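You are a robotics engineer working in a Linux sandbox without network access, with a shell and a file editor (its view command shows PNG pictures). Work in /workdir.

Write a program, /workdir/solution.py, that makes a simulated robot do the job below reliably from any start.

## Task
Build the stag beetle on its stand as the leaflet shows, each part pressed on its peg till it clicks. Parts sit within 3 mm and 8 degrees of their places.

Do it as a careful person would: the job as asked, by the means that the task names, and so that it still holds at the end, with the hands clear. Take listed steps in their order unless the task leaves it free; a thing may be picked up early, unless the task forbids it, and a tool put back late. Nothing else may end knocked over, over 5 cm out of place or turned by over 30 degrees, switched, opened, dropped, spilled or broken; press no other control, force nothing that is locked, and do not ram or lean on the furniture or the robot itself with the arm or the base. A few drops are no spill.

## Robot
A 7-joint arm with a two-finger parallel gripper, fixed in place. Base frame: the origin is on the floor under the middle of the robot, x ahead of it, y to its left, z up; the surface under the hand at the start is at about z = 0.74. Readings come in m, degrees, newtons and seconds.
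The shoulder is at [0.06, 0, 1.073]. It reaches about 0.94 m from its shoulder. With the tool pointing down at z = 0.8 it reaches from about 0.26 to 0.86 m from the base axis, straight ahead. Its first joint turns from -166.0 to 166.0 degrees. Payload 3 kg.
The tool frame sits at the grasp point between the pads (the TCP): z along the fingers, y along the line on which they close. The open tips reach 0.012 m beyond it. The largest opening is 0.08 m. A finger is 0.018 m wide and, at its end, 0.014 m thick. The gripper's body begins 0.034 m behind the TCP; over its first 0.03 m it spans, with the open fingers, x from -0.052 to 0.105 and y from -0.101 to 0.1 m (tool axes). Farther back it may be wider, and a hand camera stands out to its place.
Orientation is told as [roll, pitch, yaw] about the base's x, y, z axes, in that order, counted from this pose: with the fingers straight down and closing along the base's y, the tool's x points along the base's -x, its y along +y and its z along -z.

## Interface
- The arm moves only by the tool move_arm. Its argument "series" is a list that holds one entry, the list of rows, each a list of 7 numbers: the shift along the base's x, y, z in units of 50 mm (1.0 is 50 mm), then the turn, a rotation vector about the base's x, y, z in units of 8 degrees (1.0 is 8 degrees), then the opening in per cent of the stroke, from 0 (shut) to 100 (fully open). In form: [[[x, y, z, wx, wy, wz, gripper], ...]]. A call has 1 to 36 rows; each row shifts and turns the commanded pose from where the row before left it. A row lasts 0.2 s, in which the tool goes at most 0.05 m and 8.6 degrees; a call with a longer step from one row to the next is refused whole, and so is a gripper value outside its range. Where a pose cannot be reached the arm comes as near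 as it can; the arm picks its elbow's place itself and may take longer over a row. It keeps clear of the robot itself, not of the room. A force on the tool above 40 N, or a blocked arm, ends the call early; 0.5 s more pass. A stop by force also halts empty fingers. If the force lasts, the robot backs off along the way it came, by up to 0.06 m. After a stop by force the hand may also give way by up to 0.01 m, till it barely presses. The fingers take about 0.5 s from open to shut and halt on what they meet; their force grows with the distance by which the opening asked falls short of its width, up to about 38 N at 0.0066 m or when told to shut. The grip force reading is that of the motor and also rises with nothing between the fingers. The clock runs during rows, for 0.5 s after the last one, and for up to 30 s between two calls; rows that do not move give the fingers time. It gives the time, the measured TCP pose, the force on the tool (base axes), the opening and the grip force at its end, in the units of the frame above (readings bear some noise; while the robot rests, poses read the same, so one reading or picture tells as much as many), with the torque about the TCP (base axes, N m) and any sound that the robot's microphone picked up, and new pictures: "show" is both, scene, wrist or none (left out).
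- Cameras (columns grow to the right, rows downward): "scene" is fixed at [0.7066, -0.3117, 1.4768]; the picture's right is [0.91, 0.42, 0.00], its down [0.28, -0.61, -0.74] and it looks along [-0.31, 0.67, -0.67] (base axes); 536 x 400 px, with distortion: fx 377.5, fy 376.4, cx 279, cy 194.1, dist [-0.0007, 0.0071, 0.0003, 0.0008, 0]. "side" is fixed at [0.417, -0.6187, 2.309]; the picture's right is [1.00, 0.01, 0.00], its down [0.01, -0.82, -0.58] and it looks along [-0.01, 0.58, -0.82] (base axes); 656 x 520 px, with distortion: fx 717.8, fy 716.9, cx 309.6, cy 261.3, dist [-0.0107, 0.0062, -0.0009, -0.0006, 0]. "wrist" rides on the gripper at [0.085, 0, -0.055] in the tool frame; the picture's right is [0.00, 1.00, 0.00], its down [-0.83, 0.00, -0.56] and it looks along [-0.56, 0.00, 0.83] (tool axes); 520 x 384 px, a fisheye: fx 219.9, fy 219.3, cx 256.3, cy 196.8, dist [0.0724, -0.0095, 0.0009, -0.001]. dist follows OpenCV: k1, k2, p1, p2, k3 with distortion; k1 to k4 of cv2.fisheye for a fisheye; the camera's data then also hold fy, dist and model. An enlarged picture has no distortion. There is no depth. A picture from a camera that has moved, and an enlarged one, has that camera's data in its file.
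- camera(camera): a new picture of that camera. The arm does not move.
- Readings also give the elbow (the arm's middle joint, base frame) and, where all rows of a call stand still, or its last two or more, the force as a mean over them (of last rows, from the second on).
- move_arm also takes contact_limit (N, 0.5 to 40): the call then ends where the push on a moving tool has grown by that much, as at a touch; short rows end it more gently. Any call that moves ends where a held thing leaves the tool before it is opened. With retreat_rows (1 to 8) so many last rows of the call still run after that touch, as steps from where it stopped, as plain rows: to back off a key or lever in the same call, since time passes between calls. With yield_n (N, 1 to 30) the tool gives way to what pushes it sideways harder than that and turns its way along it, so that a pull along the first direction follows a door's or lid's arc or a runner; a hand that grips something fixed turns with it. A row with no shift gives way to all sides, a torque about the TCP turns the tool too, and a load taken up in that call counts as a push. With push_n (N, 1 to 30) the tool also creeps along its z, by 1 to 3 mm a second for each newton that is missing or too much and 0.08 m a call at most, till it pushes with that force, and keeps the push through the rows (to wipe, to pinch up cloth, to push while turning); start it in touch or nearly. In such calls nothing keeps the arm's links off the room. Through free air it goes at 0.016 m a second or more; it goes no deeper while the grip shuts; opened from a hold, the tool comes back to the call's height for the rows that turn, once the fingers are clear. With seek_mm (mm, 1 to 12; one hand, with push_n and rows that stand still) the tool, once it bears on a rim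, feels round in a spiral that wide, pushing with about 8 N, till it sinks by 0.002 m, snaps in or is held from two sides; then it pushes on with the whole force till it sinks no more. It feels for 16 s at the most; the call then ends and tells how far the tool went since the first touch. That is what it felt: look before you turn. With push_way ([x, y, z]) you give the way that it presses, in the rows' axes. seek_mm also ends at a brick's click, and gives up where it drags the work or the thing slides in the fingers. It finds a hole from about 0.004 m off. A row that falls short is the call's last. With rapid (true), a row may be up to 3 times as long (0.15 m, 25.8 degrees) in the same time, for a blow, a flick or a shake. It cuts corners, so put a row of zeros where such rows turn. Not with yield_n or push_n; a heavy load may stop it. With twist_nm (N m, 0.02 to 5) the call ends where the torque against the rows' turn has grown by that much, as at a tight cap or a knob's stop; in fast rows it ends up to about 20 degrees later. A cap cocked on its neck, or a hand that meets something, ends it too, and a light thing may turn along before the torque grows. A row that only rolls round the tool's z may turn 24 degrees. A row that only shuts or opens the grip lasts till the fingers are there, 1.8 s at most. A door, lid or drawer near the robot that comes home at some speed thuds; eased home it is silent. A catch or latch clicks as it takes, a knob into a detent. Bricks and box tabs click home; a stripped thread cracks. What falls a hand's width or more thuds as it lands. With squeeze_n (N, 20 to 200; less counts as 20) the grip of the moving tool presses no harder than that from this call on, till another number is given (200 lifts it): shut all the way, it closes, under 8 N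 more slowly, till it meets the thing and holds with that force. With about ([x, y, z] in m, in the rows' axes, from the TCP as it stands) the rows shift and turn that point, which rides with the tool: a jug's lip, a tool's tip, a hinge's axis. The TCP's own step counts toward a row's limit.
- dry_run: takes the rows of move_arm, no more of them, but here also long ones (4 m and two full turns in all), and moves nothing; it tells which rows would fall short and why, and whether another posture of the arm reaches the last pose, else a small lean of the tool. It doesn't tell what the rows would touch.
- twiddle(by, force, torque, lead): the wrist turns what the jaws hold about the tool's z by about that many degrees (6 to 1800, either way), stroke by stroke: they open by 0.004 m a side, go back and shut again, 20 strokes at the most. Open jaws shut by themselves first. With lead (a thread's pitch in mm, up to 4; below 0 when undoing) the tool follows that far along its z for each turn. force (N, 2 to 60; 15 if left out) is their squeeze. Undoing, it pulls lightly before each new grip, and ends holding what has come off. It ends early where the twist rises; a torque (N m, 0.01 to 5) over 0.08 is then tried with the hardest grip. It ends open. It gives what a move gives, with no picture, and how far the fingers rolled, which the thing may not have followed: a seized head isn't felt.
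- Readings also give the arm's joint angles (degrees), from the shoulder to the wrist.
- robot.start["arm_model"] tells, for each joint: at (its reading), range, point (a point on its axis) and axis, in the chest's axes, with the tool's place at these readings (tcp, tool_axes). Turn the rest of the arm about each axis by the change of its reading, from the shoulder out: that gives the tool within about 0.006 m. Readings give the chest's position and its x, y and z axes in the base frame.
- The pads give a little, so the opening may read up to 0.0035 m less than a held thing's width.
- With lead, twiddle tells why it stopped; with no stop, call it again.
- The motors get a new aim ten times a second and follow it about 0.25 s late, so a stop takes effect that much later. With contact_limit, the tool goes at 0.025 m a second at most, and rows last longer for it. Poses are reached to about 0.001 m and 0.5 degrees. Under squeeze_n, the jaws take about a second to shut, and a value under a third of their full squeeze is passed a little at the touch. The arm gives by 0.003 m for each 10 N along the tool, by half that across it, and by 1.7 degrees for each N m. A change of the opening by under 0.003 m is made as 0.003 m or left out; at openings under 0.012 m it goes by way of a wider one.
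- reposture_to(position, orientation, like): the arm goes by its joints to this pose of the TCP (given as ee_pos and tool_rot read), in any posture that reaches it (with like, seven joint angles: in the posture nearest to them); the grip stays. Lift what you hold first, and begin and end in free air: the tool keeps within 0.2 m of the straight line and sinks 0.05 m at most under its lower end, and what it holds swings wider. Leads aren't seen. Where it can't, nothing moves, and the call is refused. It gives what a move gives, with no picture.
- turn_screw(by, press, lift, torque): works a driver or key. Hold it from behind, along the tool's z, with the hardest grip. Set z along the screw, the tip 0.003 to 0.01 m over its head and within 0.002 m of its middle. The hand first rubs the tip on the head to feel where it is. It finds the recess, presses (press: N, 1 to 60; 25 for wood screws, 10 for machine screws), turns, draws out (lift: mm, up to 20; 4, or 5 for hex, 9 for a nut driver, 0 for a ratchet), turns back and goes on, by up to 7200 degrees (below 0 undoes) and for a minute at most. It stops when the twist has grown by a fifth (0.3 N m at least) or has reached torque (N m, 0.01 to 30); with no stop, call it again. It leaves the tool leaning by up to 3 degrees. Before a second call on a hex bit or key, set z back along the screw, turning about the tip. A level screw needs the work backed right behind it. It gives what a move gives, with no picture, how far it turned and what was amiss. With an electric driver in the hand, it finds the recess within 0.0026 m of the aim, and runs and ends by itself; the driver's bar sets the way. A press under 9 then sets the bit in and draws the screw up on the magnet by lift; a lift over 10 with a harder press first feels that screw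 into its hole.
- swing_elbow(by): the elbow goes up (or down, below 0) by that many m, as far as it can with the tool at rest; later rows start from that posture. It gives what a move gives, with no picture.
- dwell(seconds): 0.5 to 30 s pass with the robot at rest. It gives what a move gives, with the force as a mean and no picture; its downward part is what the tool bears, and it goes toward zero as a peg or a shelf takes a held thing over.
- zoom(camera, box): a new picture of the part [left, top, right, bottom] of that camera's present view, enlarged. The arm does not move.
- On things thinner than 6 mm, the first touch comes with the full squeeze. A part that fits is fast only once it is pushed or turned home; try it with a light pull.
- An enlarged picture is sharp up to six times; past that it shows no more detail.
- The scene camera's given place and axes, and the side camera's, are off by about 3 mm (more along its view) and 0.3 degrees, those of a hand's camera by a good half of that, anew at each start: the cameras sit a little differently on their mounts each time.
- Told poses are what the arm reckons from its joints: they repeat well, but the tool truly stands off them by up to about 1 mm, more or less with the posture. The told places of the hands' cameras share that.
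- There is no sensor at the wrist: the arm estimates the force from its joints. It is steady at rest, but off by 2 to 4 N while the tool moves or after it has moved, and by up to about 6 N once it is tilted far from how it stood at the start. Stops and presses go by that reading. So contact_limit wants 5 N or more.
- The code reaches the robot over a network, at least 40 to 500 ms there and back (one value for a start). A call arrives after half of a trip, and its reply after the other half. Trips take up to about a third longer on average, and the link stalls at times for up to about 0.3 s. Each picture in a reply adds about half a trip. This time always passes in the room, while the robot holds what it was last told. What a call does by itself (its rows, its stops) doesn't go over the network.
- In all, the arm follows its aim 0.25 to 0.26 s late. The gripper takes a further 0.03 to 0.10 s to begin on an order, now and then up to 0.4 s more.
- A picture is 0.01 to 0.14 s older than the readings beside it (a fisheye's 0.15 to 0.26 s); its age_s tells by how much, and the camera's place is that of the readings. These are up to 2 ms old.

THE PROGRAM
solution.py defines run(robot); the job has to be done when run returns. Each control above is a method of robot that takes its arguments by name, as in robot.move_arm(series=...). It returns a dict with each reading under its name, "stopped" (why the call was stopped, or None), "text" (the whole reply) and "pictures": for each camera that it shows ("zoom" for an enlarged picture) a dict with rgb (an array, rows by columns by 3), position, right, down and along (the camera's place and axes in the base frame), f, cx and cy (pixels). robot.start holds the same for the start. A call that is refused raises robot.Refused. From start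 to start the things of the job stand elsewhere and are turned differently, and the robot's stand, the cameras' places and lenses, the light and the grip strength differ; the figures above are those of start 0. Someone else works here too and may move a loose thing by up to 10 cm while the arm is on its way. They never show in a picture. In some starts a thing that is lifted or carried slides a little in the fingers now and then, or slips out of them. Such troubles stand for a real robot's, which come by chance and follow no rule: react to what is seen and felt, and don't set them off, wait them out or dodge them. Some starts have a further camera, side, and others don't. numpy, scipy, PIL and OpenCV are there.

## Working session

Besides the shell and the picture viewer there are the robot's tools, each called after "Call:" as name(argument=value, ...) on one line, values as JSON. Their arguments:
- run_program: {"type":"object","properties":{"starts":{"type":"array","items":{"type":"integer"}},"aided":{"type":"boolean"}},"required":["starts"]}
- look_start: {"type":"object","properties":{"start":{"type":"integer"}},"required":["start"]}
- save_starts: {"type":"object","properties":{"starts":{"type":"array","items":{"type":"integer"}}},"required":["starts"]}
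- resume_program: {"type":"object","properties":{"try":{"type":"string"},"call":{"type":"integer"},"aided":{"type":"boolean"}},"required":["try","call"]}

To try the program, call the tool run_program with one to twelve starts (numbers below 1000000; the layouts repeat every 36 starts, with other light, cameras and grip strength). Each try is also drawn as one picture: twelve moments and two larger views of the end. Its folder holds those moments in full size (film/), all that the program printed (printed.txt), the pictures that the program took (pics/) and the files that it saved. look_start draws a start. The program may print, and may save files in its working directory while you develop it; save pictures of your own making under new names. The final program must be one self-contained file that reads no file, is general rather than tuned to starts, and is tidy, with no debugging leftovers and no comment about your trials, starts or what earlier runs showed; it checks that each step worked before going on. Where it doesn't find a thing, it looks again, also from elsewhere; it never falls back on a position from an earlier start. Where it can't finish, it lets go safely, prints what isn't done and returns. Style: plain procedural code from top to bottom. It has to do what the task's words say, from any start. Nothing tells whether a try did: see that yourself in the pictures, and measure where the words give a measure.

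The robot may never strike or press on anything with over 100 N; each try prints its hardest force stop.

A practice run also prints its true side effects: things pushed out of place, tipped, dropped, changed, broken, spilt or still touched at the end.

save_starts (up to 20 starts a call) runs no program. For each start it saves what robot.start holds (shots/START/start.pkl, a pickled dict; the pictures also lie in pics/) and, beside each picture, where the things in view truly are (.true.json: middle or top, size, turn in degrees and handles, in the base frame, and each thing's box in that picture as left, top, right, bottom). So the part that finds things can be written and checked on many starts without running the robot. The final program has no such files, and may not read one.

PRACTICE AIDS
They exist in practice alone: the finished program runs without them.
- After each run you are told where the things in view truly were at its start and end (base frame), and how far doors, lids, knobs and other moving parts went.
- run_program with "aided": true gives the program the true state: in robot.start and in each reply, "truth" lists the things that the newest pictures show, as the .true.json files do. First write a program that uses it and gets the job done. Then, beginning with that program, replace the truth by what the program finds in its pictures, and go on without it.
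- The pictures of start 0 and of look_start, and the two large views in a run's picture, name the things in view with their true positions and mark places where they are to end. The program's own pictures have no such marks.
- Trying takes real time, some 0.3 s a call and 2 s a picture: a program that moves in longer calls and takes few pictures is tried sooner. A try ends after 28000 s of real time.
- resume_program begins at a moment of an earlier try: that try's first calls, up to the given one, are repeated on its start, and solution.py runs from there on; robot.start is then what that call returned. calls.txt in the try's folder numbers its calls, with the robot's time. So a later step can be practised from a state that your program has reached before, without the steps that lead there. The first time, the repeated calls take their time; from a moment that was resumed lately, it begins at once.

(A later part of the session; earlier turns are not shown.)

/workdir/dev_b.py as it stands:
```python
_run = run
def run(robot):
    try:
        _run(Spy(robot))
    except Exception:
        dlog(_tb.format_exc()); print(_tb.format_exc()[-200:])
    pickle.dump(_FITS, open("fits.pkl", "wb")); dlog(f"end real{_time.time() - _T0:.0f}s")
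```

View /workdir/v/a.png

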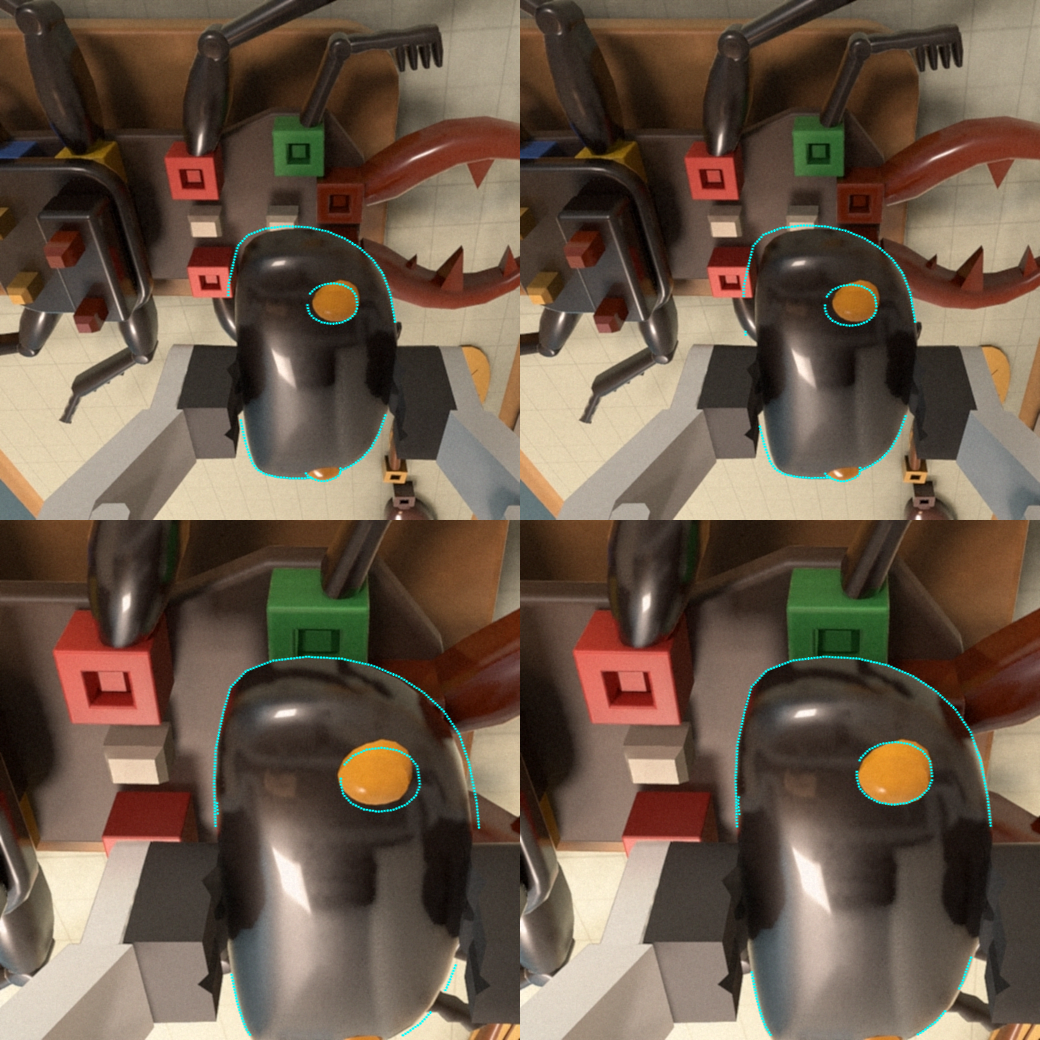

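```bash
cd /workdir && wc -l src/*.py && cat build.sh && ls runs | tail -20
```

```text
   59 src/a_geom.py
  181 src/b_shapes.py
  217 src/c_see.py
  253 src/d_arm.py
  193 src/e_find.py
  178 src/f_survey.py
  206 src/g_plan.py
  461 src/h_build.py
 1748 total
#!/bin/bash
# build.sh final | dev [resume.pkl [extra.py]]
cd /workdir
if [ "$1" = final ]; then cat src/[a-z]_*.py > solution.py; else cat src/[a-z]_*.py dev_a.py $3 dev_b.py > solution.py; fi
if [ -n "$2" ]; then sed -i "s|^RESUME = None|RESUME = '/workdir/$2'|" solution.py; fi
python3 -m py_compile solution.py
023_start0
024_start0
025_start0
026_start0
027_start0
028_start0
029_start0
030_start1
030_start2
030_start3
030_start4
031_start1
032_start1
032_start2
033_start49
033_start52
033_start63
033_start66
033_start67
033_start70
```

```bash
cd /workdir && cat src/a_geom.py src/b_shapes.py
```

```text
"""Builds the stag beetle on its stand. Lengths are in mm, angles in degrees, poses are 4x4 matrices."""
from itertools import product

import cv2
import numpy as np
from scipy import ndimage
from scipy.interpolate import CubicSpline
from scipy.spatial import ConvexHull, KDTree
from scipy.spatial.transform import Rotation
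from scipy.stats import theilslopes


# ---------------------------------------------------------------- poses

def pose(x=0.0, y=0.0, z=0.0, yaw=0.0):
    c, s = np.cos(np.radians(yaw)), np.sin(np.radians(yaw))
    return np.array([[c, -s, 0, x], [s, c, 0, y], [0, 0, 1, z], [0, 0, 0, 1.0]])


def twist(shift=(0, 0, 0), turn=(0, 0, 0)):
    T = pose(*shift)
    T[:3, :3] = cv2.Rodrigues(np.radians(np.asarray(turn, float)))[0]
    return T


def inverse(T):
    return np.linalg.inv(T)


def apply(T, points):
    return np.asarray(points, float) @ T[:3, :3].T + T[:3, 3]


def rotation_of(T):
    return Rotation.from_matrix(T[:3, :3]).as_rotvec(degrees=True)


def yaw_of(T):
    return np.degrees(np.arctan2(T[1, 0] - T[0, 1], T[0, 0] + T[1, 1]))


def tilt_of(T):
    return np.degrees(np.arccos(np.clip(T[2, 2], -1, 1)))


def raised(T, dz):
    return pose(0, 0, dz) @ T


def wrap(angle):
    return (angle + 180) % 360 - 180


DOWN = np.diag([-1.0, 1.0, -1.0, 1.0])


def hand_pose(x, y, z, yaw, lean=0.0, roll=0.0):
    """Fingers down, the camera behind them as seen along yaw; lean tips the wrist ahead."""
    return pose(x, y, z, yaw) @ twist(turn=(roll, 0, 0)) @ twist(turn=(0, lean, 0)) @ DOWN


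# ---------------------------------------------------------------- shapes
# A shape is a list of coloured convex solids. A part's origin is the mouth of its socket, and
# its axes are the stand's when it sits in its place: x to the right, y towards the head.

def prism(outline, levels):
    """Stacks copies of an outline at the (height, scale) levels."""
    outline = np.asarray(outline, float)
    middle = (outline.max(0) + outline.min(0)) / 2
    return np.vstack([np.c_[middle + (outline - middle) * k, np.full(len(outline), z)] for z, k in levels])


def block(x, y, sx, sy, z0, z1):
    return prism([(x + a * sx / 2, y + b * sy / 2) for a in (-1, 1) for b in (-1, 1)], [(z0, 1), (z1, 1)])


def bevelled(x, y, sx, sy, z0, z1, b=0.5):
    return np.vstack([block(x, y, sx, sy - 2 * b, z0 + b, z1 - b), block(x, y, sx - 2 * b, sy, z0 + b, z1 - b),
                      block(x, y, sx - 2 * b, sy - 2 * b, z0, z1)])


def peg(x, y, sx, sy, z0, z1):
    return np.vstack([block(x, y, sx, sy, z0, z1 - 2), block(x, y, sx - 2.4, sy - 2.4, z0, z1)])


def rounded(x, y, sx, sy, r):
    a = np.radians(np.arange(0, 91, 22.5))
    corner = np.c_[sx / 2 - r + r * np.cos(a), sy / 2 - r + r * np.sin(a)]
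    return np.vstack([corner, corner[::-1] * (-1, 1), -corner, corner[::-1] * (1, -1)]) + (x, y)


def knob(x, y, r, z0, z1):
    return prism(rounded(x, y, 2 * r, 2 * r, r), [(z0, 1), (z1 - 1, 1), (z1, 0.6)])


def both_sides(half):
    return half + [(-x, y) for x, y in half[::-1] if x]


def smooth(outline):
    n = len(outline)
    return CubicSpline(np.arange(n + 1), outline + outline[:1], bc_type="periodic")(np.arange(3 * n) / 3)


def limb(colour, stations):
    """Upright sides and a round back, through the (x, y, half width, height) stations."""
    stations = np.array(stations, float)
    way = np.gradient(stations[:, :2], axis=0)
    way /= np.linalg.norm(way, axis=1, keepdims=True)
    a = np.radians(np.arange(0, 181, 30))
    across, up = np.r_[1, np.cos(a), -1], np.r_[0, 0.55 + 0.45 * np.sin(a), 0]
    rings = [np.c_[x - dy * w * across, y + dx * w * across, h * up] for (x, y, w, h), (dx, dy) in zip(stations, way)]
    return [(colour, np.vstack(pair)) for pair in zip(rings, rings[1:])]


def stripe(colour, half, r):
    """A thin square band along a path and its mirror image."""
    path = [(-x, y, z) for x, y, z in half[:0:-1]] + half
    rings = [[(x, y + a, z + b) for a in (-r, r) for b in (-r, r)] for x, y, z in path]
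    return [(colour, np.vstack(pair)) for pair in zip(rings, rings[1:])]


def hub(colour):
    return [(colour, bevelled(0, 0, 14, 14, 0, 11)), ("hole", block(0, 0, 6.4, 6.4, 10.9, 11.02))]


def leg(colour, thigh, knee, shin, foot):
    return hub(colour) + limb("black", thigh) + [("black", knob(*knee))] + limb("black", shin) + limb("black", foot)


LIMB_PEGS = {"hind leg": ("blue", 20, -4), "middle leg": ("yellow", 20, 20), "front leg": ("red", 20, 51),
             "jaw": ("rust", 11.5, 94), "feeler": ("green", 28, 82)}
BODY_PEGS = {"abdomen": -42, "thorax": 8, "neck shield": 51, "head": 76}
DECK = 36

RIGHT_PARTS = {
    "hind leg": leg("blue",
                    [(6.7, -3.9, 3.6, 10.3), (13.9, -8.1, 5.3, 11.7), (21.6, -12.7, 6.0, 12.2), (29.2, -17.2, 5.4, 11.1),
                     (36.1, -21.3, 3.9, 9.5)], (37.7, -22.2, 4.0, 0, 9.1),
                    [(38.5, -26.3, 2.5, 8.2), (47.2, -70.2, 3.9, 7.8)], [(47.6, -70.7, 1.9, 4.9), (67.5, -101.4, 1.9, 3.6)]),
    "middle leg": leg("yellow",
                      [(6.9, -0.5, 3.8, 9.9), (14.9, -0.8, 5.3, 11.8), (23.7, -1.4, 6.1, 12.0), (32.4, -1.9, 5.3, 11.2),
                       (40.4, -2.3, 3.9, 9.2)], (41.8, -2.4, 4.0, 0, 9.1),
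                      [(44.1, -5.3, 2.5, 8.2), (67.4, -36.4, 3.9, 8.0)], [(67.8, -36.6, 1.9, 5.1), (96.5, -53.3, 1.8, 3.7)]),
    "front leg": leg("red",
                     [(6.7, 1.8, 3.5, 10.4), (13.1, 3.5, 5.0, 12.0), (20.4, 5.5, 5.9, 12.7), (27.9, 7.6, 5.2, 11.8),
                      (34.0, 9.2, 3.8, 10.1)], (36.0, 9.8, 4.0, 0, 9.4),
                     [(37.7, 13.4, 2.4, 8.6), (54.0, 47.7, 3.8, 8.2)], [(54.3, 48.1, 1.9, 5.1), (72.5, 71.4, 1.9, 3.7)]),
    "jaw": hub("rust")
    + limb("rust", [(0.8, 6.2, 4.6, 11.1), (9.2, 18.4, 6.0, 12.4), (16.3, 30.8, 5.5, 11.7), (17.8, 41.8, 4.9, 11.3),
                    (16.2, 52.1, 4.1, 10.1), (9.1, 64.8, 3.6, 7.6), (-1.8, 72.5, 0.7, 4.2)])
    + limb("rust", [(12.8, 39.8, 4.0, 11.1), (-0.1, 43.0, 0.3, 2.8)]) + limb("rust", [(12.1, 55.9, 1.8, 5.8), (-0.5, 58.3, 0.6, 3.6)]),
    "feeler": leg("green", [(6.7, 2.6, 2.3, 9.2), (25.9, 10.3, 2.3, 8.2)], (27.0, 10.7, 2.8, 0, 8.4),
                  [(27.5, 13.3, 1.8, 6.2), (29.0, 25.8, 1.7, 5.8)], [(25.6, 25.9, 4.7, 6.8), (27.5, 37.1, 5.0, 4.7)]),
    "wing": hub("amber")
    + limb("rust", [(6.9, 1.0, 3.3, 11.0), (45.0, 4.5, 3.1, 8.3), (74.0, 1.2, 1.7, 6.2), (96.7, -3.7, 1.0, 3.0)])
    + [("amber", prism(smooth([(7.7, -3.2), (29.8, 0.3), (59.8, 1.9), (90.4, 0), (108.8, -7.9), (117.4, -21.2),
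                               (103.9, -35.1), (75.0, -41.0), (47.7, -37.0), (22.4, -20.9)]), [(0, 1), (1.8, 1)]))],
    "wing case": hub("rust") + limb("rust", [(7.2, 0.1, 4.7, 10.6), (16.0, 1.5, 5.8, 10.4)])
    + [("rust", prism(smooth([(11.5, 0.8), (22.2, 14.4), (44.6, 24.6), (71.9, 28.0), (93.9, 21.2), (104.8, 10.7),
                              (94.7, -0.2), (72.4, -9.0), (44.1, -11.9), (20.9, -8.6)]),
                      [(0, 1), (8.0, 1), (11.2, 0.94), (14.0, 0.57), (16.0, 0.20)]))],
}

MIDDLE_PARTS = {
    "thorax": [("black", block(0, 0, 23.8, 40, 0, 12.6)),
               ("black", prism(rounded(0, 0.9, 55.4, 47.5, 11.4), [(12.6, 1), (17, 1), (18, 0.97)])),
               ("black", block(0, 14, 38.6, 14.8, 18, 29.3))]
    + [("amber", peg(x, -11.1, 6, 6, 18, 27.2)) for x in (-12, 12)]
    + [("rust", peg(x, 14, 6, 6, 29.5, 38.7)) for x in (-12, 12)],
    "abdomen": [("brown", block(0, -0.7, 30.5, 35.7, 0, 8.8)),
                ("brown", prism(smooth(both_sides([(0, 24.5), (16.8, 21.6), (22.9, 12.5), (23.6, -2.1), (19.6, -19.0),
                                                   (10.1, -31.3), (0, -35.1)])),
                                [(8.0, 1), (15.5, 1), (17.9, 0.91), (20.5, 0.60), (22.0, 0.20)]))],
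    "head": [("black", block(0, 0.5, 29.3, 17.8, 0, 11.9)), ("black", block(0, 15.9, 3.3, 16.7, 0, 11.5)),
             ("black", prism(smooth(both_sides([(0, 26.8), (22.3, 24.5), (33.9, 17.5), (38.6, 7.6), (36.5, -3.5),
                                                (24.6, -7.2), (0, -7.9)])),
                             [(11.0, 1), (17.6, 1), (20.1, 0.94), (22.6, 0.73), (24.0, 0.30)]))]
    + [("amber", knob(x, 12.2, 4.4, 20.5, 22.8)) for x in (-29.3, 29.3)],
    "neck shield": [("black", block(0, 0, 23.4, 24, 0, 11.2)),
                    ("black", prism(smooth(both_sides([(0, 14.6), (18.4, 13.7), (28.0, 9.5), (30.4, -0.7),
                                                       (28.3, -9.7), (20.2, -14.7), (0, -16.0)])),
                                    [(11.0, 1), (17.6, 1), (22.0, 0.91), (24.0, 0.79), (27.0, 0.30)]))]
    + stripe("yellow", [(0, -11.3, 25.7), (18.0, -11.3, 24.6), (27.0, -11.3, 20.3)], 1.0),
    "name plate": [("black", block(0, 0, 63.6, 17.7, 0, 14.6)), ("label", block(0, 0, 59.9, 14.0, 15, 15.2))],
}

STAND = ([("wood", prism(rounded(0, 0, 110, 225, 20), [(0, 1), (18, 1)])),
          ("brown", prism(both_sides([(14, -64), (27.5, -13), (28.5, 57), (28.5, 72)]), [(31, 1), (DECK, 1)])),
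          ("brown", prism(both_sides([(28.5, 57), (35, 72), (35, 89), (19, 101)]), [(31, 1), (DECK, 1)])),
          ("white", peg(0, -95, 16, 6, 18, 24.5))]
         + [(colour, peg(s * x, y, 6, 6, DECK, DECK + 9)) for colour, x, y in LIMB_PEGS.values() for s in (-1, 1)]
         + [("white", peg(0, y, 8, 10, DECK, DECK + 8)) for y in BODY_PEGS.values()])

FINGER = [("black", block(0, 5, 18.6, 10, -8.5, 12.2)), ("grey", block(0, 12, 18.6, 4.6, -8.5, 12.2)),
          ("grey", np.vstack([block(0, 11, 19, 8, -8, -6), block(0, 14, 22, 26, -40, -24)]))]


def solid(colour, corners):
    hull = ConvexHull(corners)
    corners = corners[hull.vertices]
    middle = (corners.max(0) + corners.min(0)) / 2
    return {"colour": colour, "corners": corners, "planes": np.unique(hull.equations.round(5), axis=0),
            "square": len(corners) <= 24 and (abs(hull.equations[:, :2]) > 0.9999).any(0).all(),
            "faces": hull.points[hull.simplices], "middle": middle,
            "radius": np.linalg.norm(corners - middle, axis=1).max()}


def surface_points(shape, spacing):
    """The corners and points strewn over the faces, about a spacing apart."""
    faces = np.vstack([s["faces"] for s in shape])
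    area = np.linalg.norm(np.cross(faces[:, 1] - faces[:, 0], faces[:, 2] - faces[:, 0]), axis=1) / 2
    chance = np.random.default_rng(0)
    faces = faces[chance.choice(len(faces), int(area.sum() / spacing ** 2), p=area / area.sum())]
    strewn = np.einsum("ij,ijk->ik", chance.dirichlet((1, 1, 1), len(faces)), faces)
    return np.vstack([strewn] + [s["corners"] for s in shape])


SHAPES = {name: [solid(*s) for s in solids]
          for name, solids in {**MIDDLE_PARTS, "bare stand": STAND, "finger": FINGER}.items()}
SEATS = {"name plate": pose(0, -95, 18), **{name: pose(0, y, DECK) for name, y in BODY_PEGS.items()}}
RIGHT_SEATS = {"wing": (12, -3.1, 54), "wing case": (12, 22, 65.5),
               **{kind: (x, y, DECK) for kind, (_, x, y) in LIMB_PEGS.items()}}
for kind, solids in RIGHT_PARTS.items():
    for side, sign in (("left", -1), ("right", 1)):
        SHAPES[f"{side} {kind}"] = [solid(colour, corners * (sign, 1, 1)) for colour, corners in solids]
        SEATS[f"{side} {kind}"] = pose(*np.multiply(RIGHT_SEATS[kind], (sign, 1, 1)))
SURFACES = {name: surface_points(shape, 1.6) for name, shape in SHAPES.items()}

ORDER = ["left hind leg", "right hind leg", "left middle leg", "right middle leg", "left front leg",
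         "right front leg", "left jaw", "right jaw", "left feeler", "right feeler", "thorax", "abdomen", "head",
         "neck shield", "name plate", "left wing", "right wing", "left wing case", "right wing case"]


def shape_stand(fitted):
    """Makes the shape called "stand" that of the bare stand with these parts on it."""
    SHAPES["stand"] = SHAPES["bare stand"] + [solid(s["colour"], apply(SEATS[name], s["corners"]))
                                              for name in fitted for s in SHAPES[name]]
    SURFACES["stand"] = np.vstack([SURFACES["bare stand"][SURFACES["bare stand"][:, 2] > 9]]
                                  + [apply(SEATS[name], SURFACES[name]) for name in fitted])
```

```bash
cd /workdir && cat src/c_see.py src/d_arm.py
```

```text
# ---------------------------------------------------------------- cameras

def view_of(picture):
    """A picture with its camera's told pose, and a softened copy in which edges are sought."""
    view = dict(picture)
    u, _, v = np.linalg.svd(np.array([picture["right"], picture["down"], picture["along"]]).T)
    view["pose"] = pose(*np.array(picture["position"]) * 1000)
    view["pose"][:3, :3] = u @ v
    view["soft"] = np.sqrt(cv2.GaussianBlur(picture["rgb"].astype(np.float32), (0, 0), 0.8) + 25)
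    return view


def project(view, points):
    q = apply(inverse(view["pose"]), points)
    if view.get("model") == "fisheye":
        r = np.hypot(q[..., 0], q[..., 1]) + 1e-9
        a = np.arctan2(r, q[..., 2])
        scale = a * np.polyval(list(view["dist"])[3::-1] + [1], a * a) / r
    else:
        scale = 1 / np.maximum(q[..., 2], 1)
    return q[..., :2] * (scale * view["f"])[..., None] + (view["cx"], view["cy"])


def rays(view, pixels):
    way = np.c_[(pixels - (view["cx"], view["cy"])) / view["f"], np.ones(len(pixels))]
    return way / np.linalg.norm(way, axis=1, keepdims=True) @ view["pose"][:3, :3].T


def in_picture(view, pixels, border=0):
    return ((pixels >= border) & (pixels < np.array(view["rgb"].shape[1::-1]) - 1 - border)).all(-1)


def sample(image, pixels):
    pixels = pixels.astype(np.float32)
    return cv2.remap(image, pixels[..., 0], pixels[..., 1], cv2.INTER_LINEAR, borderMode=cv2.BORDER_REPLICATE)


def plane_grid(xs, ys, z=0.0):
    x, y = np.meshgrid(xs, ys)
    return np.stack([x, y, np.full(x.shape, z)], -1)


def top_view(view, points):
    """The picture's colours at a grid of points, and where the picture covers them."""
    pixels = project(view, points)
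    return sample(view["rgb"], pixels).astype(np.float32), in_picture(view, pixels)


def find_mat(pictures):
    """The pose of the pale mat with wood around it: x along the table, y towards the wall."""
    x, y = np.meshgrid(np.arange(-480, 481, 6), np.arange(-186, 241, 6))
    inner = (abs(x) < 420) & (abs(y) < 150)
    rim = inner & ((abs(x) > 390) | (abs(y) > 120))
    strips = ((abs(x) > 436) & (abs(x) < 452) & (abs(y) < 160)) | ((y < -164) & (y > -178))
    back = (y > 166) & ((abs(x) > 240) | (y < 178))
    pattern = (strips / strips.sum() + back / back.sum() - rim / rim.sum() - inner / inner.sum()).astype(np.float32)
    views = [view_of(pictures[name]) for name in ("scene", "wrist")]
    grid = plane_grid(np.arange(-1000, 1000, 6), np.arange(100, 1050, 6))
    best = (-np.inf, None)
    for yaw in range(-200, 21, 2):
        frame = pose(0, 0, TABLE, yaw)
        points, total = apply(frame, grid), 0
        for view in views:
            rgb, seen = top_view(view, points)
            way = points - view["pose"][:3, 3]
            seen &= way @ view["pose"][:3, 2] > 0.35 * np.linalg.norm(way, axis=-1)
            if seen.any():
                warm = np.log((rgb[..., 0] + 10) / (rgb[..., 2] + 10))
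                wood = np.clip((warm - np.percentile(warm[seen], 25)) / 0.5, 0, 1)
                total = total + cv2.matchTemplate(np.where(seen, wood - 0.3, 0).astype(np.float32), pattern,
                                                  cv2.TM_CCORR)
        if np.ndim(total):
            _, score, _, (u, v) = cv2.minMaxLoc(total)
            if score > best[0]:
                best = (score, frame @ pose(*grid[v, u] + (480, 186, 0)))
    return best[1]


# ---------------------------------------------------------------- fitting shapes to pictures
# A scene is a list of (shape name, pose).

# Log of red over green, log of green over blue and log brightness, against the mat; then the hue's tolerance.
PAINTS = {"black": (0.09, 0.01, -1.0, 0.1), "brown": (0.19, 0.05, -0.75, 0.07), "rust": (0.42, 0.11, -0.85, 0.11),
          "wood": (0.26, 0.3, -0.3, 0.07), "amber": (0.25, 0.48, -0.22, 0.1), "yellow": (0.17, 0.56, -0.1, 0.14),
          "red": (0.78, 0.04, -0.55, 0.2), "blue": (-0.22, -0.43, -0.45, 0.17), "green": (-0.43, 0.4, -0.65, 0.18),
          "white": (0.08, 0.02, -0.1, 0.1), "label": (0.15, 0.5, -0.1, 0.16)}
ROUND_WEIGHT = 0.15
BRIGHTNESS = {"": -0.15, **{colour: paint[2] for colour, paint in PAINTS.items()}}


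def first_hit(view, pixels, scene):
    """The distance to the nearest solid behind each pixel, and that solid's colour."""
    depth, colours = np.full(len(pixels), np.inf), np.full(len(pixels), "", "U6")
    ways = rays(view, pixels)
    for name, T in scene:
        eye, way = apply(inverse(T), view["pose"][:3, 3]), ways @ T[:3, :3]
        for s in SHAPES[name]:
            off = s["middle"] - eye
            near = np.flatnonzero(off @ off - (way @ off) ** 2 < s["radius"] ** 2)
            if len(near):
                slope = way[near] @ s["planes"][:, :3].T + 1e-12
                reach = -(s["planes"][:, :3] @ eye + s["planes"][:, 3]) / slope
                enter = np.where(slope < 0, reach, 0).max(1)
                hit = (enter < np.where(slope > 0, reach, np.inf).min(1)) & (enter < depth[near])
                depth[near[hit]], colours[near[hit]] = enter[hit], s["colour"]
    return depth, colours


def outline(view, name, T, others=(), step=3.0):
    """Points of the shape where the picture should show an edge, their normals, and their kinds.

    A kind is whether the picture gets brighter along the normal, and whether the edge is of a block or a peg.
    """
    points, normals, colours, square = [], [], [], []
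    for s in SHAPES[name]:
        pixels = project(view, apply(T, s["corners"]))
        if (pixels.max(0) < 0).any() or (pixels.min(0) > view["rgb"].shape[1::-1]).any():
            continue
        a = cv2.convexHull(pixels.astype(np.float32), returnPoints=False)[:, 0]
        b = np.roll(a, -1)
        side = pixels[b] - pixels[a]
        length = np.linalg.norm(side, axis=1) + 1e-9
        ends = np.cumsum(length)
        along = np.arange(step / 2, min(ends[-1], 6000), step)
        k = np.searchsorted(ends, along)
        share = (1 - (ends[k] - along) / length[k])[:, None]
        points += list(s["corners"][a[k]] * (1 - share) + s["corners"][b[k]] * share)
        normals += list(side[k, ::-1] * (1, -1) / length[k, None])
        colours += [s["colour"]] * len(k)
        square += [s["square"]] * len(k)
    points, normals, colours = np.reshape(points, (-1, 3)), np.reshape(normals, (-1, 2)), np.array(colours, "U6")
    placed = apply(T, points)
    pixels, distance = project(view, placed), np.linalg.norm(placed - view["pose"][:3, 3], axis=1)
    depth, beyond = first_hit(view, pixels + normals * (0.4 * view["f"] / distance)[:, None], [(name, T), *others])
    keep = (depth > distance - 1.5) & (beyond != colours) & (colours != "wood") & in_picture(view, pixels, 4)
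    rise = np.array([BRIGHTNESS.get(b, np.nan) - BRIGHTNESS.get(a, np.nan) for a, b in zip(colours, beyond)])
    return points[keep], normals[keep], np.c_[1 * (rise > 0.42) - (rise < -0.42), square][keep]


def edge_strength(view, pixels, normals, kinds, offsets):
    """The colour step across each outline point's normal, at offsets half a pixel apart."""
    if not len(pixels):
        return np.zeros((0, len(offsets)))
    offsets = np.r_[offsets[0] - 0.5, offsets, offsets[-1] + 0.5]
    line = pixels[:, None] + normals[:, None] * offsets[None, :, None]
    aside = (normals[:, ::-1] * (1.5, -1.5))[:, None]
    profile = (sample(view["soft"], line) + sample(view["soft"], line + aside) + sample(view["soft"], line - aside)) / 3
    step = profile[:, 2:] - profile[:, :-2]
    return np.linalg.norm(step, axis=2) * (step.sum(2) * kinds[:, :1] >= 0)


def nearest_edges(view, name, T, others, radius):
    """Outline points, their normals, the pixels of the edges near them, and their weights (0 with no edge)."""
    points, normals, kinds = outline(view, name, T, others)
    pixels = project(view, apply(T, points))
    offsets = np.arange(-radius - 0.5, radius + 0.6, 0.5)
    strength = edge_strength(view, pixels, normals, kinds, offsets)
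    k = np.clip((strength * np.exp(-0.8 * (offsets / radius) ** 2)).argmax(1), 1, len(offsets) - 2)
    rows = np.arange(len(k))
    for _ in range(2):
        k = np.clip(k + np.argmax([strength[rows, k + d] for d in (-1, 0, 1)], axis=0) - 1, 1, len(offsets) - 2)
    before, peak, after = (strength[rows, k + d] for d in (-1, 0, 1))
    offset = offsets[k] + 0.5 * np.clip(0.5 * (before - after) / np.minimum(before - 2 * peak + after, -1e-6), -1, 1)
    found = (peak >= np.maximum(before, after)) & (peak > 0.25)
    return points, normals, pixels + normals * offset[:, None], found * np.where(kinds[:, 1], 1, ROUND_WEIGHT)


def rough_alignment(setup, spread):
    """Tries many values of the unknowns, each up to its spread from zero, for the most outline on edges."""
    x = np.zeros(len(spread))
    outlines = [outline(*item, 5.0) for item in setup(x)]

    def offsets(x):
        return np.concatenate([(project(view, apply(T, points)) * normals).sum(1)
                               for (view, _, T, _), (points, normals, _) in zip(setup(x), outlines)])

    slopes = np.stack([(offsets(d) - offsets(x)) / 1e-3 for d in 1e-3 * np.eye(len(x))], 1)
    if not len(slopes):
        return x
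    reach = int(np.clip(np.percentile(abs(slopes) @ spread, 90), 3, 70))
    strength = np.vstack([edge_strength(view, project(view, apply(T, points)), normals, kinds,
                                        np.arange(-reach, reach + 0.1, 0.5))
                          for (view, _, T, _), (points, normals, kinds) in zip(setup(x), outlines)])
    chance, weight = np.random.default_rng(0), 1 + 2 * np.vstack([kinds[:, 1:] for _, _, kinds in outlines])
    for scale in (1, 0.4, 0.15):
        votes = ndimage.gaussian_filter1d(weight * strength / (strength + 2), 0.16 * reach * scale)
        tries = x + chance.uniform(-scale, scale, (1500, len(x))) * spread
        k = np.clip(2 * (tries @ slopes.T + reach) + 0.5, 0, 4 * reach).astype(int)
        x = tries[votes[np.arange(len(votes)), k].sum(1).argmax()]
    return x


def align(setup, spread, radii, search=None):
    """Finds the unknowns, each about its spread from zero, that put the outlines on the edges.

    setup(unknowns) gives a list of (view, shape name, pose, other things in the scene).
    """
    spread = np.asarray(spread, float)
    x = rough_alignment(setup, np.asarray(search, float)) if search else np.zeros(len(spread))
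    for radius in radii:
        matches = [nearest_edges(*item, radius) for item in setup(x)]

        def misses(x):
            return np.concatenate([((project(view, apply(T, points)) - edges) * normals).sum(1)
                                   for (view, _, T, _), (points, normals, edges, _) in zip(setup(x), matches)])

        miss, trust = misses(x), np.concatenate([match[3] for match in matches])
        slopes = np.stack([(misses(x + d) - miss) / 1e-3 for d in 1e-3 * np.eye(len(x))], 1)
        step = np.zeros(len(x))
        for softness in (0.6, 0.4, 0.3, 0.3):
            weight = trust / (1 + ((miss + slopes @ step) / (softness * radius)) ** 2) ** 2 / radius ** 2
            step = -np.linalg.solve(slopes.T @ (slopes * weight[:, None]) + np.diag(spread ** -2),
                                    slopes.T @ (weight * miss) + x / spread ** 2)
        x = x + step
    return x


# ---------------------------------------------------------------- reach and room

TABLE = 740.0
SHOULDER = np.array([60.0, 0.0, 1073.0])
UPPER_ARM, FOREARM = 326.6, 392.8

# Boxes in the tool frame, as (x0, x1, y0, y1, z0, z1).
HAND = [(-19, 19, -101, 101, -70, -34), (-25, 25, -104, 104, -125, -70), (-33, 33, -90, 90, -145, -98),
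        (-33, 33, -55, 55, -100, -70), (-52, -19, -17, 17, -80, -36), (72, 110, -14, 14, -85, -47),
        (25, 75, -6, 6, -100, -62), (-46, 46, -22, 22, -280, -100), (-22, 22, -46, 46, -280, -100),
        (-37, 37, -37, 37, -280, -100)]


def posture(T):
    """With the elbow up: the wrist's centre, its distance from the shoulder, and the last joint's angle.

    The distance is infinite where the hand would have to bend back beyond the forearm's line.
    """
    flange, down = apply(T, (0, 0, -207)), T[:3, 2]
    forearm = flange - SHOULDER
    for _ in range(3):
        out = forearm - (forearm @ down) * down
        out /= np.linalg.norm(out)
        wrist = flange - 88 * out
        span = np.linalg.norm(wrist - SHOULDER)
        line = (wrist - SHOULDER) / span
        up = np.array([0, 0, 1.0]) - line[2] * line
        bend = np.arccos(np.clip((FOREARM ** 2 + span ** 2 - UPPER_ARM ** 2) / (2 * FOREARM * span), -1, 1)) - 0.21
        forearm = np.cos(bend) * line - np.sin(bend) * up / np.linalg.norm(up)
        if forearm @ out < 0.1:
            span = np.inf
            break
    return wrist, span, wrap(np.degrees(np.arctan2(out @ T[:3, 1], -out @ T[:3, 0])) + 45) - 45


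def reachable(T):
    _, span, last_joint = posture(T)
    return 208 < span < 706 and -203 < last_joint < 113


def box_gap(points, box):
    """The least distance of the points from a box; below zero where one is inside."""
    if not len(points):
        return np.inf
    low, high = np.array(box[0::2]), np.array(box[1::2])
    out = np.maximum(low - points, points - high)
    gap = out.max(1)
    close = gap < gap.min() * 1.5
    return gap.min() if gap.min() <= 0 else np.linalg.norm(np.maximum(out[close], 0), axis=1).min()


def box_corners(boxes):
    return np.array([(x, y, z) for b in boxes for x in b[0:2] for y in b[2:4] for z in b[4:6]], float)


HAND_CORNERS = box_corners(HAND)


def finger_boxes(narrowest, widest):
    """The room that the fingers take between two openings."""
    a, b = narrowest / 2, widest / 2
    right = [(-9, 9, a, b + 14, -6, 12), (-10, 10, a, b + 20, -14, -6), (-11, 11, a, b + 26, -34, -14)]
    return right + [(x0, x1, -y1, -y0, z0, z1) for x0, x1, y0, y1, z0, z1 in right]


def things_as_points(job, without=()):
    return np.vstack([np.zeros((0, 3))] + [apply(T, SURFACES[name]) for name, T in job["poses"].items()
                                           if name not in without])


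def obstacles(job, without=()):
    return np.vstack([things_as_points(job, without), job["room"]])


def near(points, middle, radius):
    return points[(abs(points[:, 0] - middle[0]) < radius) & (abs(points[:, 1] - middle[1]) < radius)]


def hand_gap(job, T, points):
    """How far the hand and the wrist keep from the points, the wall and the table."""
    mat, wrist = job["mat"], posture(T)[0]
    corners = apply(T, HAND_CORNERS)
    points = points[points[:, 2] > min(corners[:, 2].min() - 25, wrist[2] - 90)]
    local = apply(inverse(T), near(points, apply(T, (0, 0, -120)), 230))
    local = local[(abs(local[:, :2]) < 135).all(1) & (local[:, 2] < -5) & (local[:, 2] > -310)]
    return min(min(box_gap(local, box) for box in HAND),
               np.linalg.norm((near(points, wrist, 140) - wrist) * (1, 1, 1.5), axis=1).min(initial=140) - 105,
               job["wall"] - apply(inverse(mat), corners)[:, 1].max(),
               job["wall"] - apply(inverse(mat), wrist)[1] - 105,
               min(corners[:, 2].min() + 3, wrist[2] - 70) - mat[2, 3])


def boxes_gap(job, T, boxes, points):
    """How far boxes in the tool frame keep from the points and the wall."""
    corners = apply(T, box_corners(boxes))
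    points = points[((points > corners.min(0) - 20) & (points < corners.max(0) + 20)).all(1)]
    local = apply(inverse(T), points)
    return min(20, *(box_gap(local, box) for box in boxes),
               job["wall"] - apply(inverse(job["mat"]), corners)[:, 1].max())


def has_room(job, T, narrowest, widest, points):
    fingers = finger_boxes(narrowest, widest)
    beside = points[points[:, 2] > apply(T, box_corners(fingers))[:, 2].min() + 1]
    return boxes_gap(job, T, fingers, beside) > 0 and hand_gap(job, T, points) > 1


# ---------------------------------------------------------------- moving

def note(job, reply):
    T = pose(*np.array(reply["ee_pos"]) * 1000)
    T[:3, :3] = Rotation.from_euler("xyz", reply["tool_rot"], degrees=True).as_matrix()
    job["tool"], job["width"] = T @ DOWN, reply["grip_width"] * 1000
    job["force"] = np.array(reply.get("mean force", reply["wrist_force"]))
    job["clicked"] |= "snap" in str(reply.get("heard", ""))


def between(A, B, step=40.0):
    """Poses from A to B, turning the way that the last joint allows."""
    ends = []
    for T in (A, B):
        upright = T @ DOWN
        yaw = yaw_of(upright)
        turned = np.degrees(np.arctan2(T[1, 3], T[0, 3] - SHOULDER[0])) - posture(T)[2]
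        ends.append(np.r_[T[:3, 3], turned + wrap(yaw - turned), rotation_of(upright @ pose(yaw=-yaw))])
    a, b = ends
    n = int(np.ceil(max(np.linalg.norm((b - a)[:3]) / step, np.linalg.norm((b - a)[3:]) / 7.5, 1)))
    return [twist(v[:3], v[4:]) @ pose(yaw=v[3]) @ DOWN for v in np.linspace(a, b, n + 1)[1:]]


def move(job, targets, opening=None, rest=0, step=40.0, **options):
    """Goes through the poses and rests some rows. Tells whether nothing stopped the arm."""
    if opening is not None:
        job["opening"] = float(np.clip(opening, 0, 80))
    path = [job["aim"]]
    for target in targets:
        path += between(path[-1], target, step)
    path += path[-1:] * rest
    rows = [[*map(float, (b - a)[:3, 3] / 50), *map(float, rotation_of(b @ inverse(a)) / 8), job["opening"] / 0.8]
            for a, b in zip(path, path[1:])]
    for first in range(0, len(rows), 36):
        reply = job["robot"].move_arm(series=[rows[first:first + 36]], **options)
        note(job, reply)
        if reply["stopped"] or "out of reach" in reply["text"]:
            job["aim"] = job["tool"]
            return False
    job["aim"] = path[-1]
    return True


def led(job, T):
    """The pose to ask for so that the tool, which trails its aim a little, comes to T."""
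    return pose(*np.clip((job["aim"] - job["tool"])[:3, 3], (-3, -3, -4), 3)) @ T


def travel(job, target, opening=None, rest=2):
    """Goes to a pose by the shortest of a few routes that keeps clear of everything."""
    points = np.vstack([things_as_points(job, [job["held"]])[::4], job["room"]])
    boxes, tree = finger_boxes(0, max(job["width"], opening or 0)), KDTree(points)

    def gap(T):
        least = min(hand_gap(job, T, points), boxes_gap(job, T, boxes, points), 3 * (712 - posture(T)[1]))
        if job["held"]:
            load = apply(T @ job["in hand"], SURFACES[job["held"]][::6])
            least = min(least, tree.query(load, distance_upper_bound=20)[0].min() - 3,
                        job["wall"] - apply(inverse(job["mat"]), load)[:, 1].max())
        return least

    def inwards(T, height, inset):
        x, y, z = apply(inverse(job["mat"]), T[:3, 3])
        place = (np.clip(x, inset - 520, 520 - inset), min(y, 220 - inset), max(z, height))
        place = apply(job["mat"], place)
        return hand_pose(*place, yaw_of(T @ DOWN)) if inset > 130 else pose(*place - T[:3, 3]) @ T

    first, last = gap(job["aim"]) - 1, gap(target) - 1
    best = (-np.inf, None)
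    for height, inset in ((0, 0), (110, 0), (110, 130), (130, 220), (200, 130), (200, 260), (300, 260)):
        route = [inwards(T, height, inset) for T in (job["aim"], target)] + [target] if height else [target]
        way = [T for a, b in zip([job["aim"]] + route, route) for T in between(a, b, 20)]
        share = np.inf
        for k, T in enumerate(way):
            wanted = min(15, first + 2 * max(k - 2, 0), last + 2 * max(len(way) - k - 4, 0))
            share = min(share, 1 + (gap(T) - wanted) / max(wanted - 2, 2))
            if share <= best[0]:
                break
        if share > best[0]:
            best = (share, route)
        if share >= 1:
            break
    arrived = best[0] > 0 and move(job, best[1], opening, rest)
    job["aim"] = job["tool"]
    return arrived


def wrist_view(job, T):
    return {**job["lens"], "pose": T @ job["mount"]}


def disc(middle, radius):
    ring = np.radians(np.arange(0, 360, 30))
    return middle + radius * np.c_[np.cos(ring), np.sin(ring), 0 * ring]


def photograph(job, points):
    """An enlarged picture from the hand's camera of the part of its view that holds the points."""
    pixels = project(wrist_view(job, job["tool"]), points)
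    size = np.array(job["lens"]["rgb"].shape[1::-1])
    middle, half = (pixels.max(0) + pixels.min(0)) / 2, np.clip(np.ptp(pixels, axis=0) / 2, 44, 160)
    middle = np.clip(middle, 44, size - 44)
    box = np.r_[np.maximum(middle - half, 0), np.minimum(middle + half, size)]
    reply = job["robot"].zoom(camera="wrist", box=[int(v) for v in box])
    job["clicked"] |= "snap" in str(reply.get("heard", ""))
    view = view_of(reply["pictures"]["zoom"])
    view["pose"] = view["pose"] @ job["correction"]
    view["fingers"] = [("finger", job["tool"] @ pose(yaw=yaw) @ pose(y=job["width"] / 2)) for yaw in (0, 180)]
    expose(view, job["cast"])
    return view


def look_at(job, point, radius, distance, yaw=None, slant=0.0):
    """Photographs a disc around a point from as near to straight above as there is room for."""
    mat = job["mat"]
    yaw = yaw_of(job["aim"] @ DOWN) if yaw is None else yaw
    inward = np.r_[SHOULDER[:2] - point[:2], 0]
    sides = [inward / np.linalg.norm(inward), -mat[:3, 1]]
    half_angle = np.degrees(np.arctan(radius / distance))
    choices = []
    for turn in range(-180, 180, 20):
        for lean in (-10, 0, 10, 18, 26):
            T = hand_pose(0, 0, 0, yaw + turn, lean)
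            eye = (T @ job["mount"])[:3, 3]
            for off in (0, 10, 20, 30, 40):
                for side in sides[:1 + (off > 0)]:
                    way = side * np.tan(np.radians(off)) + (0, 0, 1)
                    way = way - pose(yaw=yaw + turn)[:3, 0] * np.tan(np.radians(slant))
                    way /= np.linalg.norm(way)
                    x, y, z = -way @ (T @ job["mount"])[:3, :3]
                    if -46 + half_angle < np.degrees(np.arctan2(y, z)) < 13 - half_angle * 0.7 and abs(x) < 0.5:
                        cost = off + 0.12 * abs(turn) + 0.1 * abs(lean) + 10 * np.hypot(x, y)
                        choices.append((cost, pose(*point + way * distance - eye) @ T))
    points = np.vstack([things_as_points(job, [job["held"]])[::4], job["room"]])
    tries = 0
    for _, T in sorted(choices, key=lambda c: c[0]):
        if (reachable(T) and hand_gap(job, T, points) > 20
                and boxes_gap(job, T, finger_boxes(0, 80), points) > 12):
            if travel(job, T):
                return photograph(job, disc(point, radius))
            tries += 1
            if tries == 4:
                break
    return None
```

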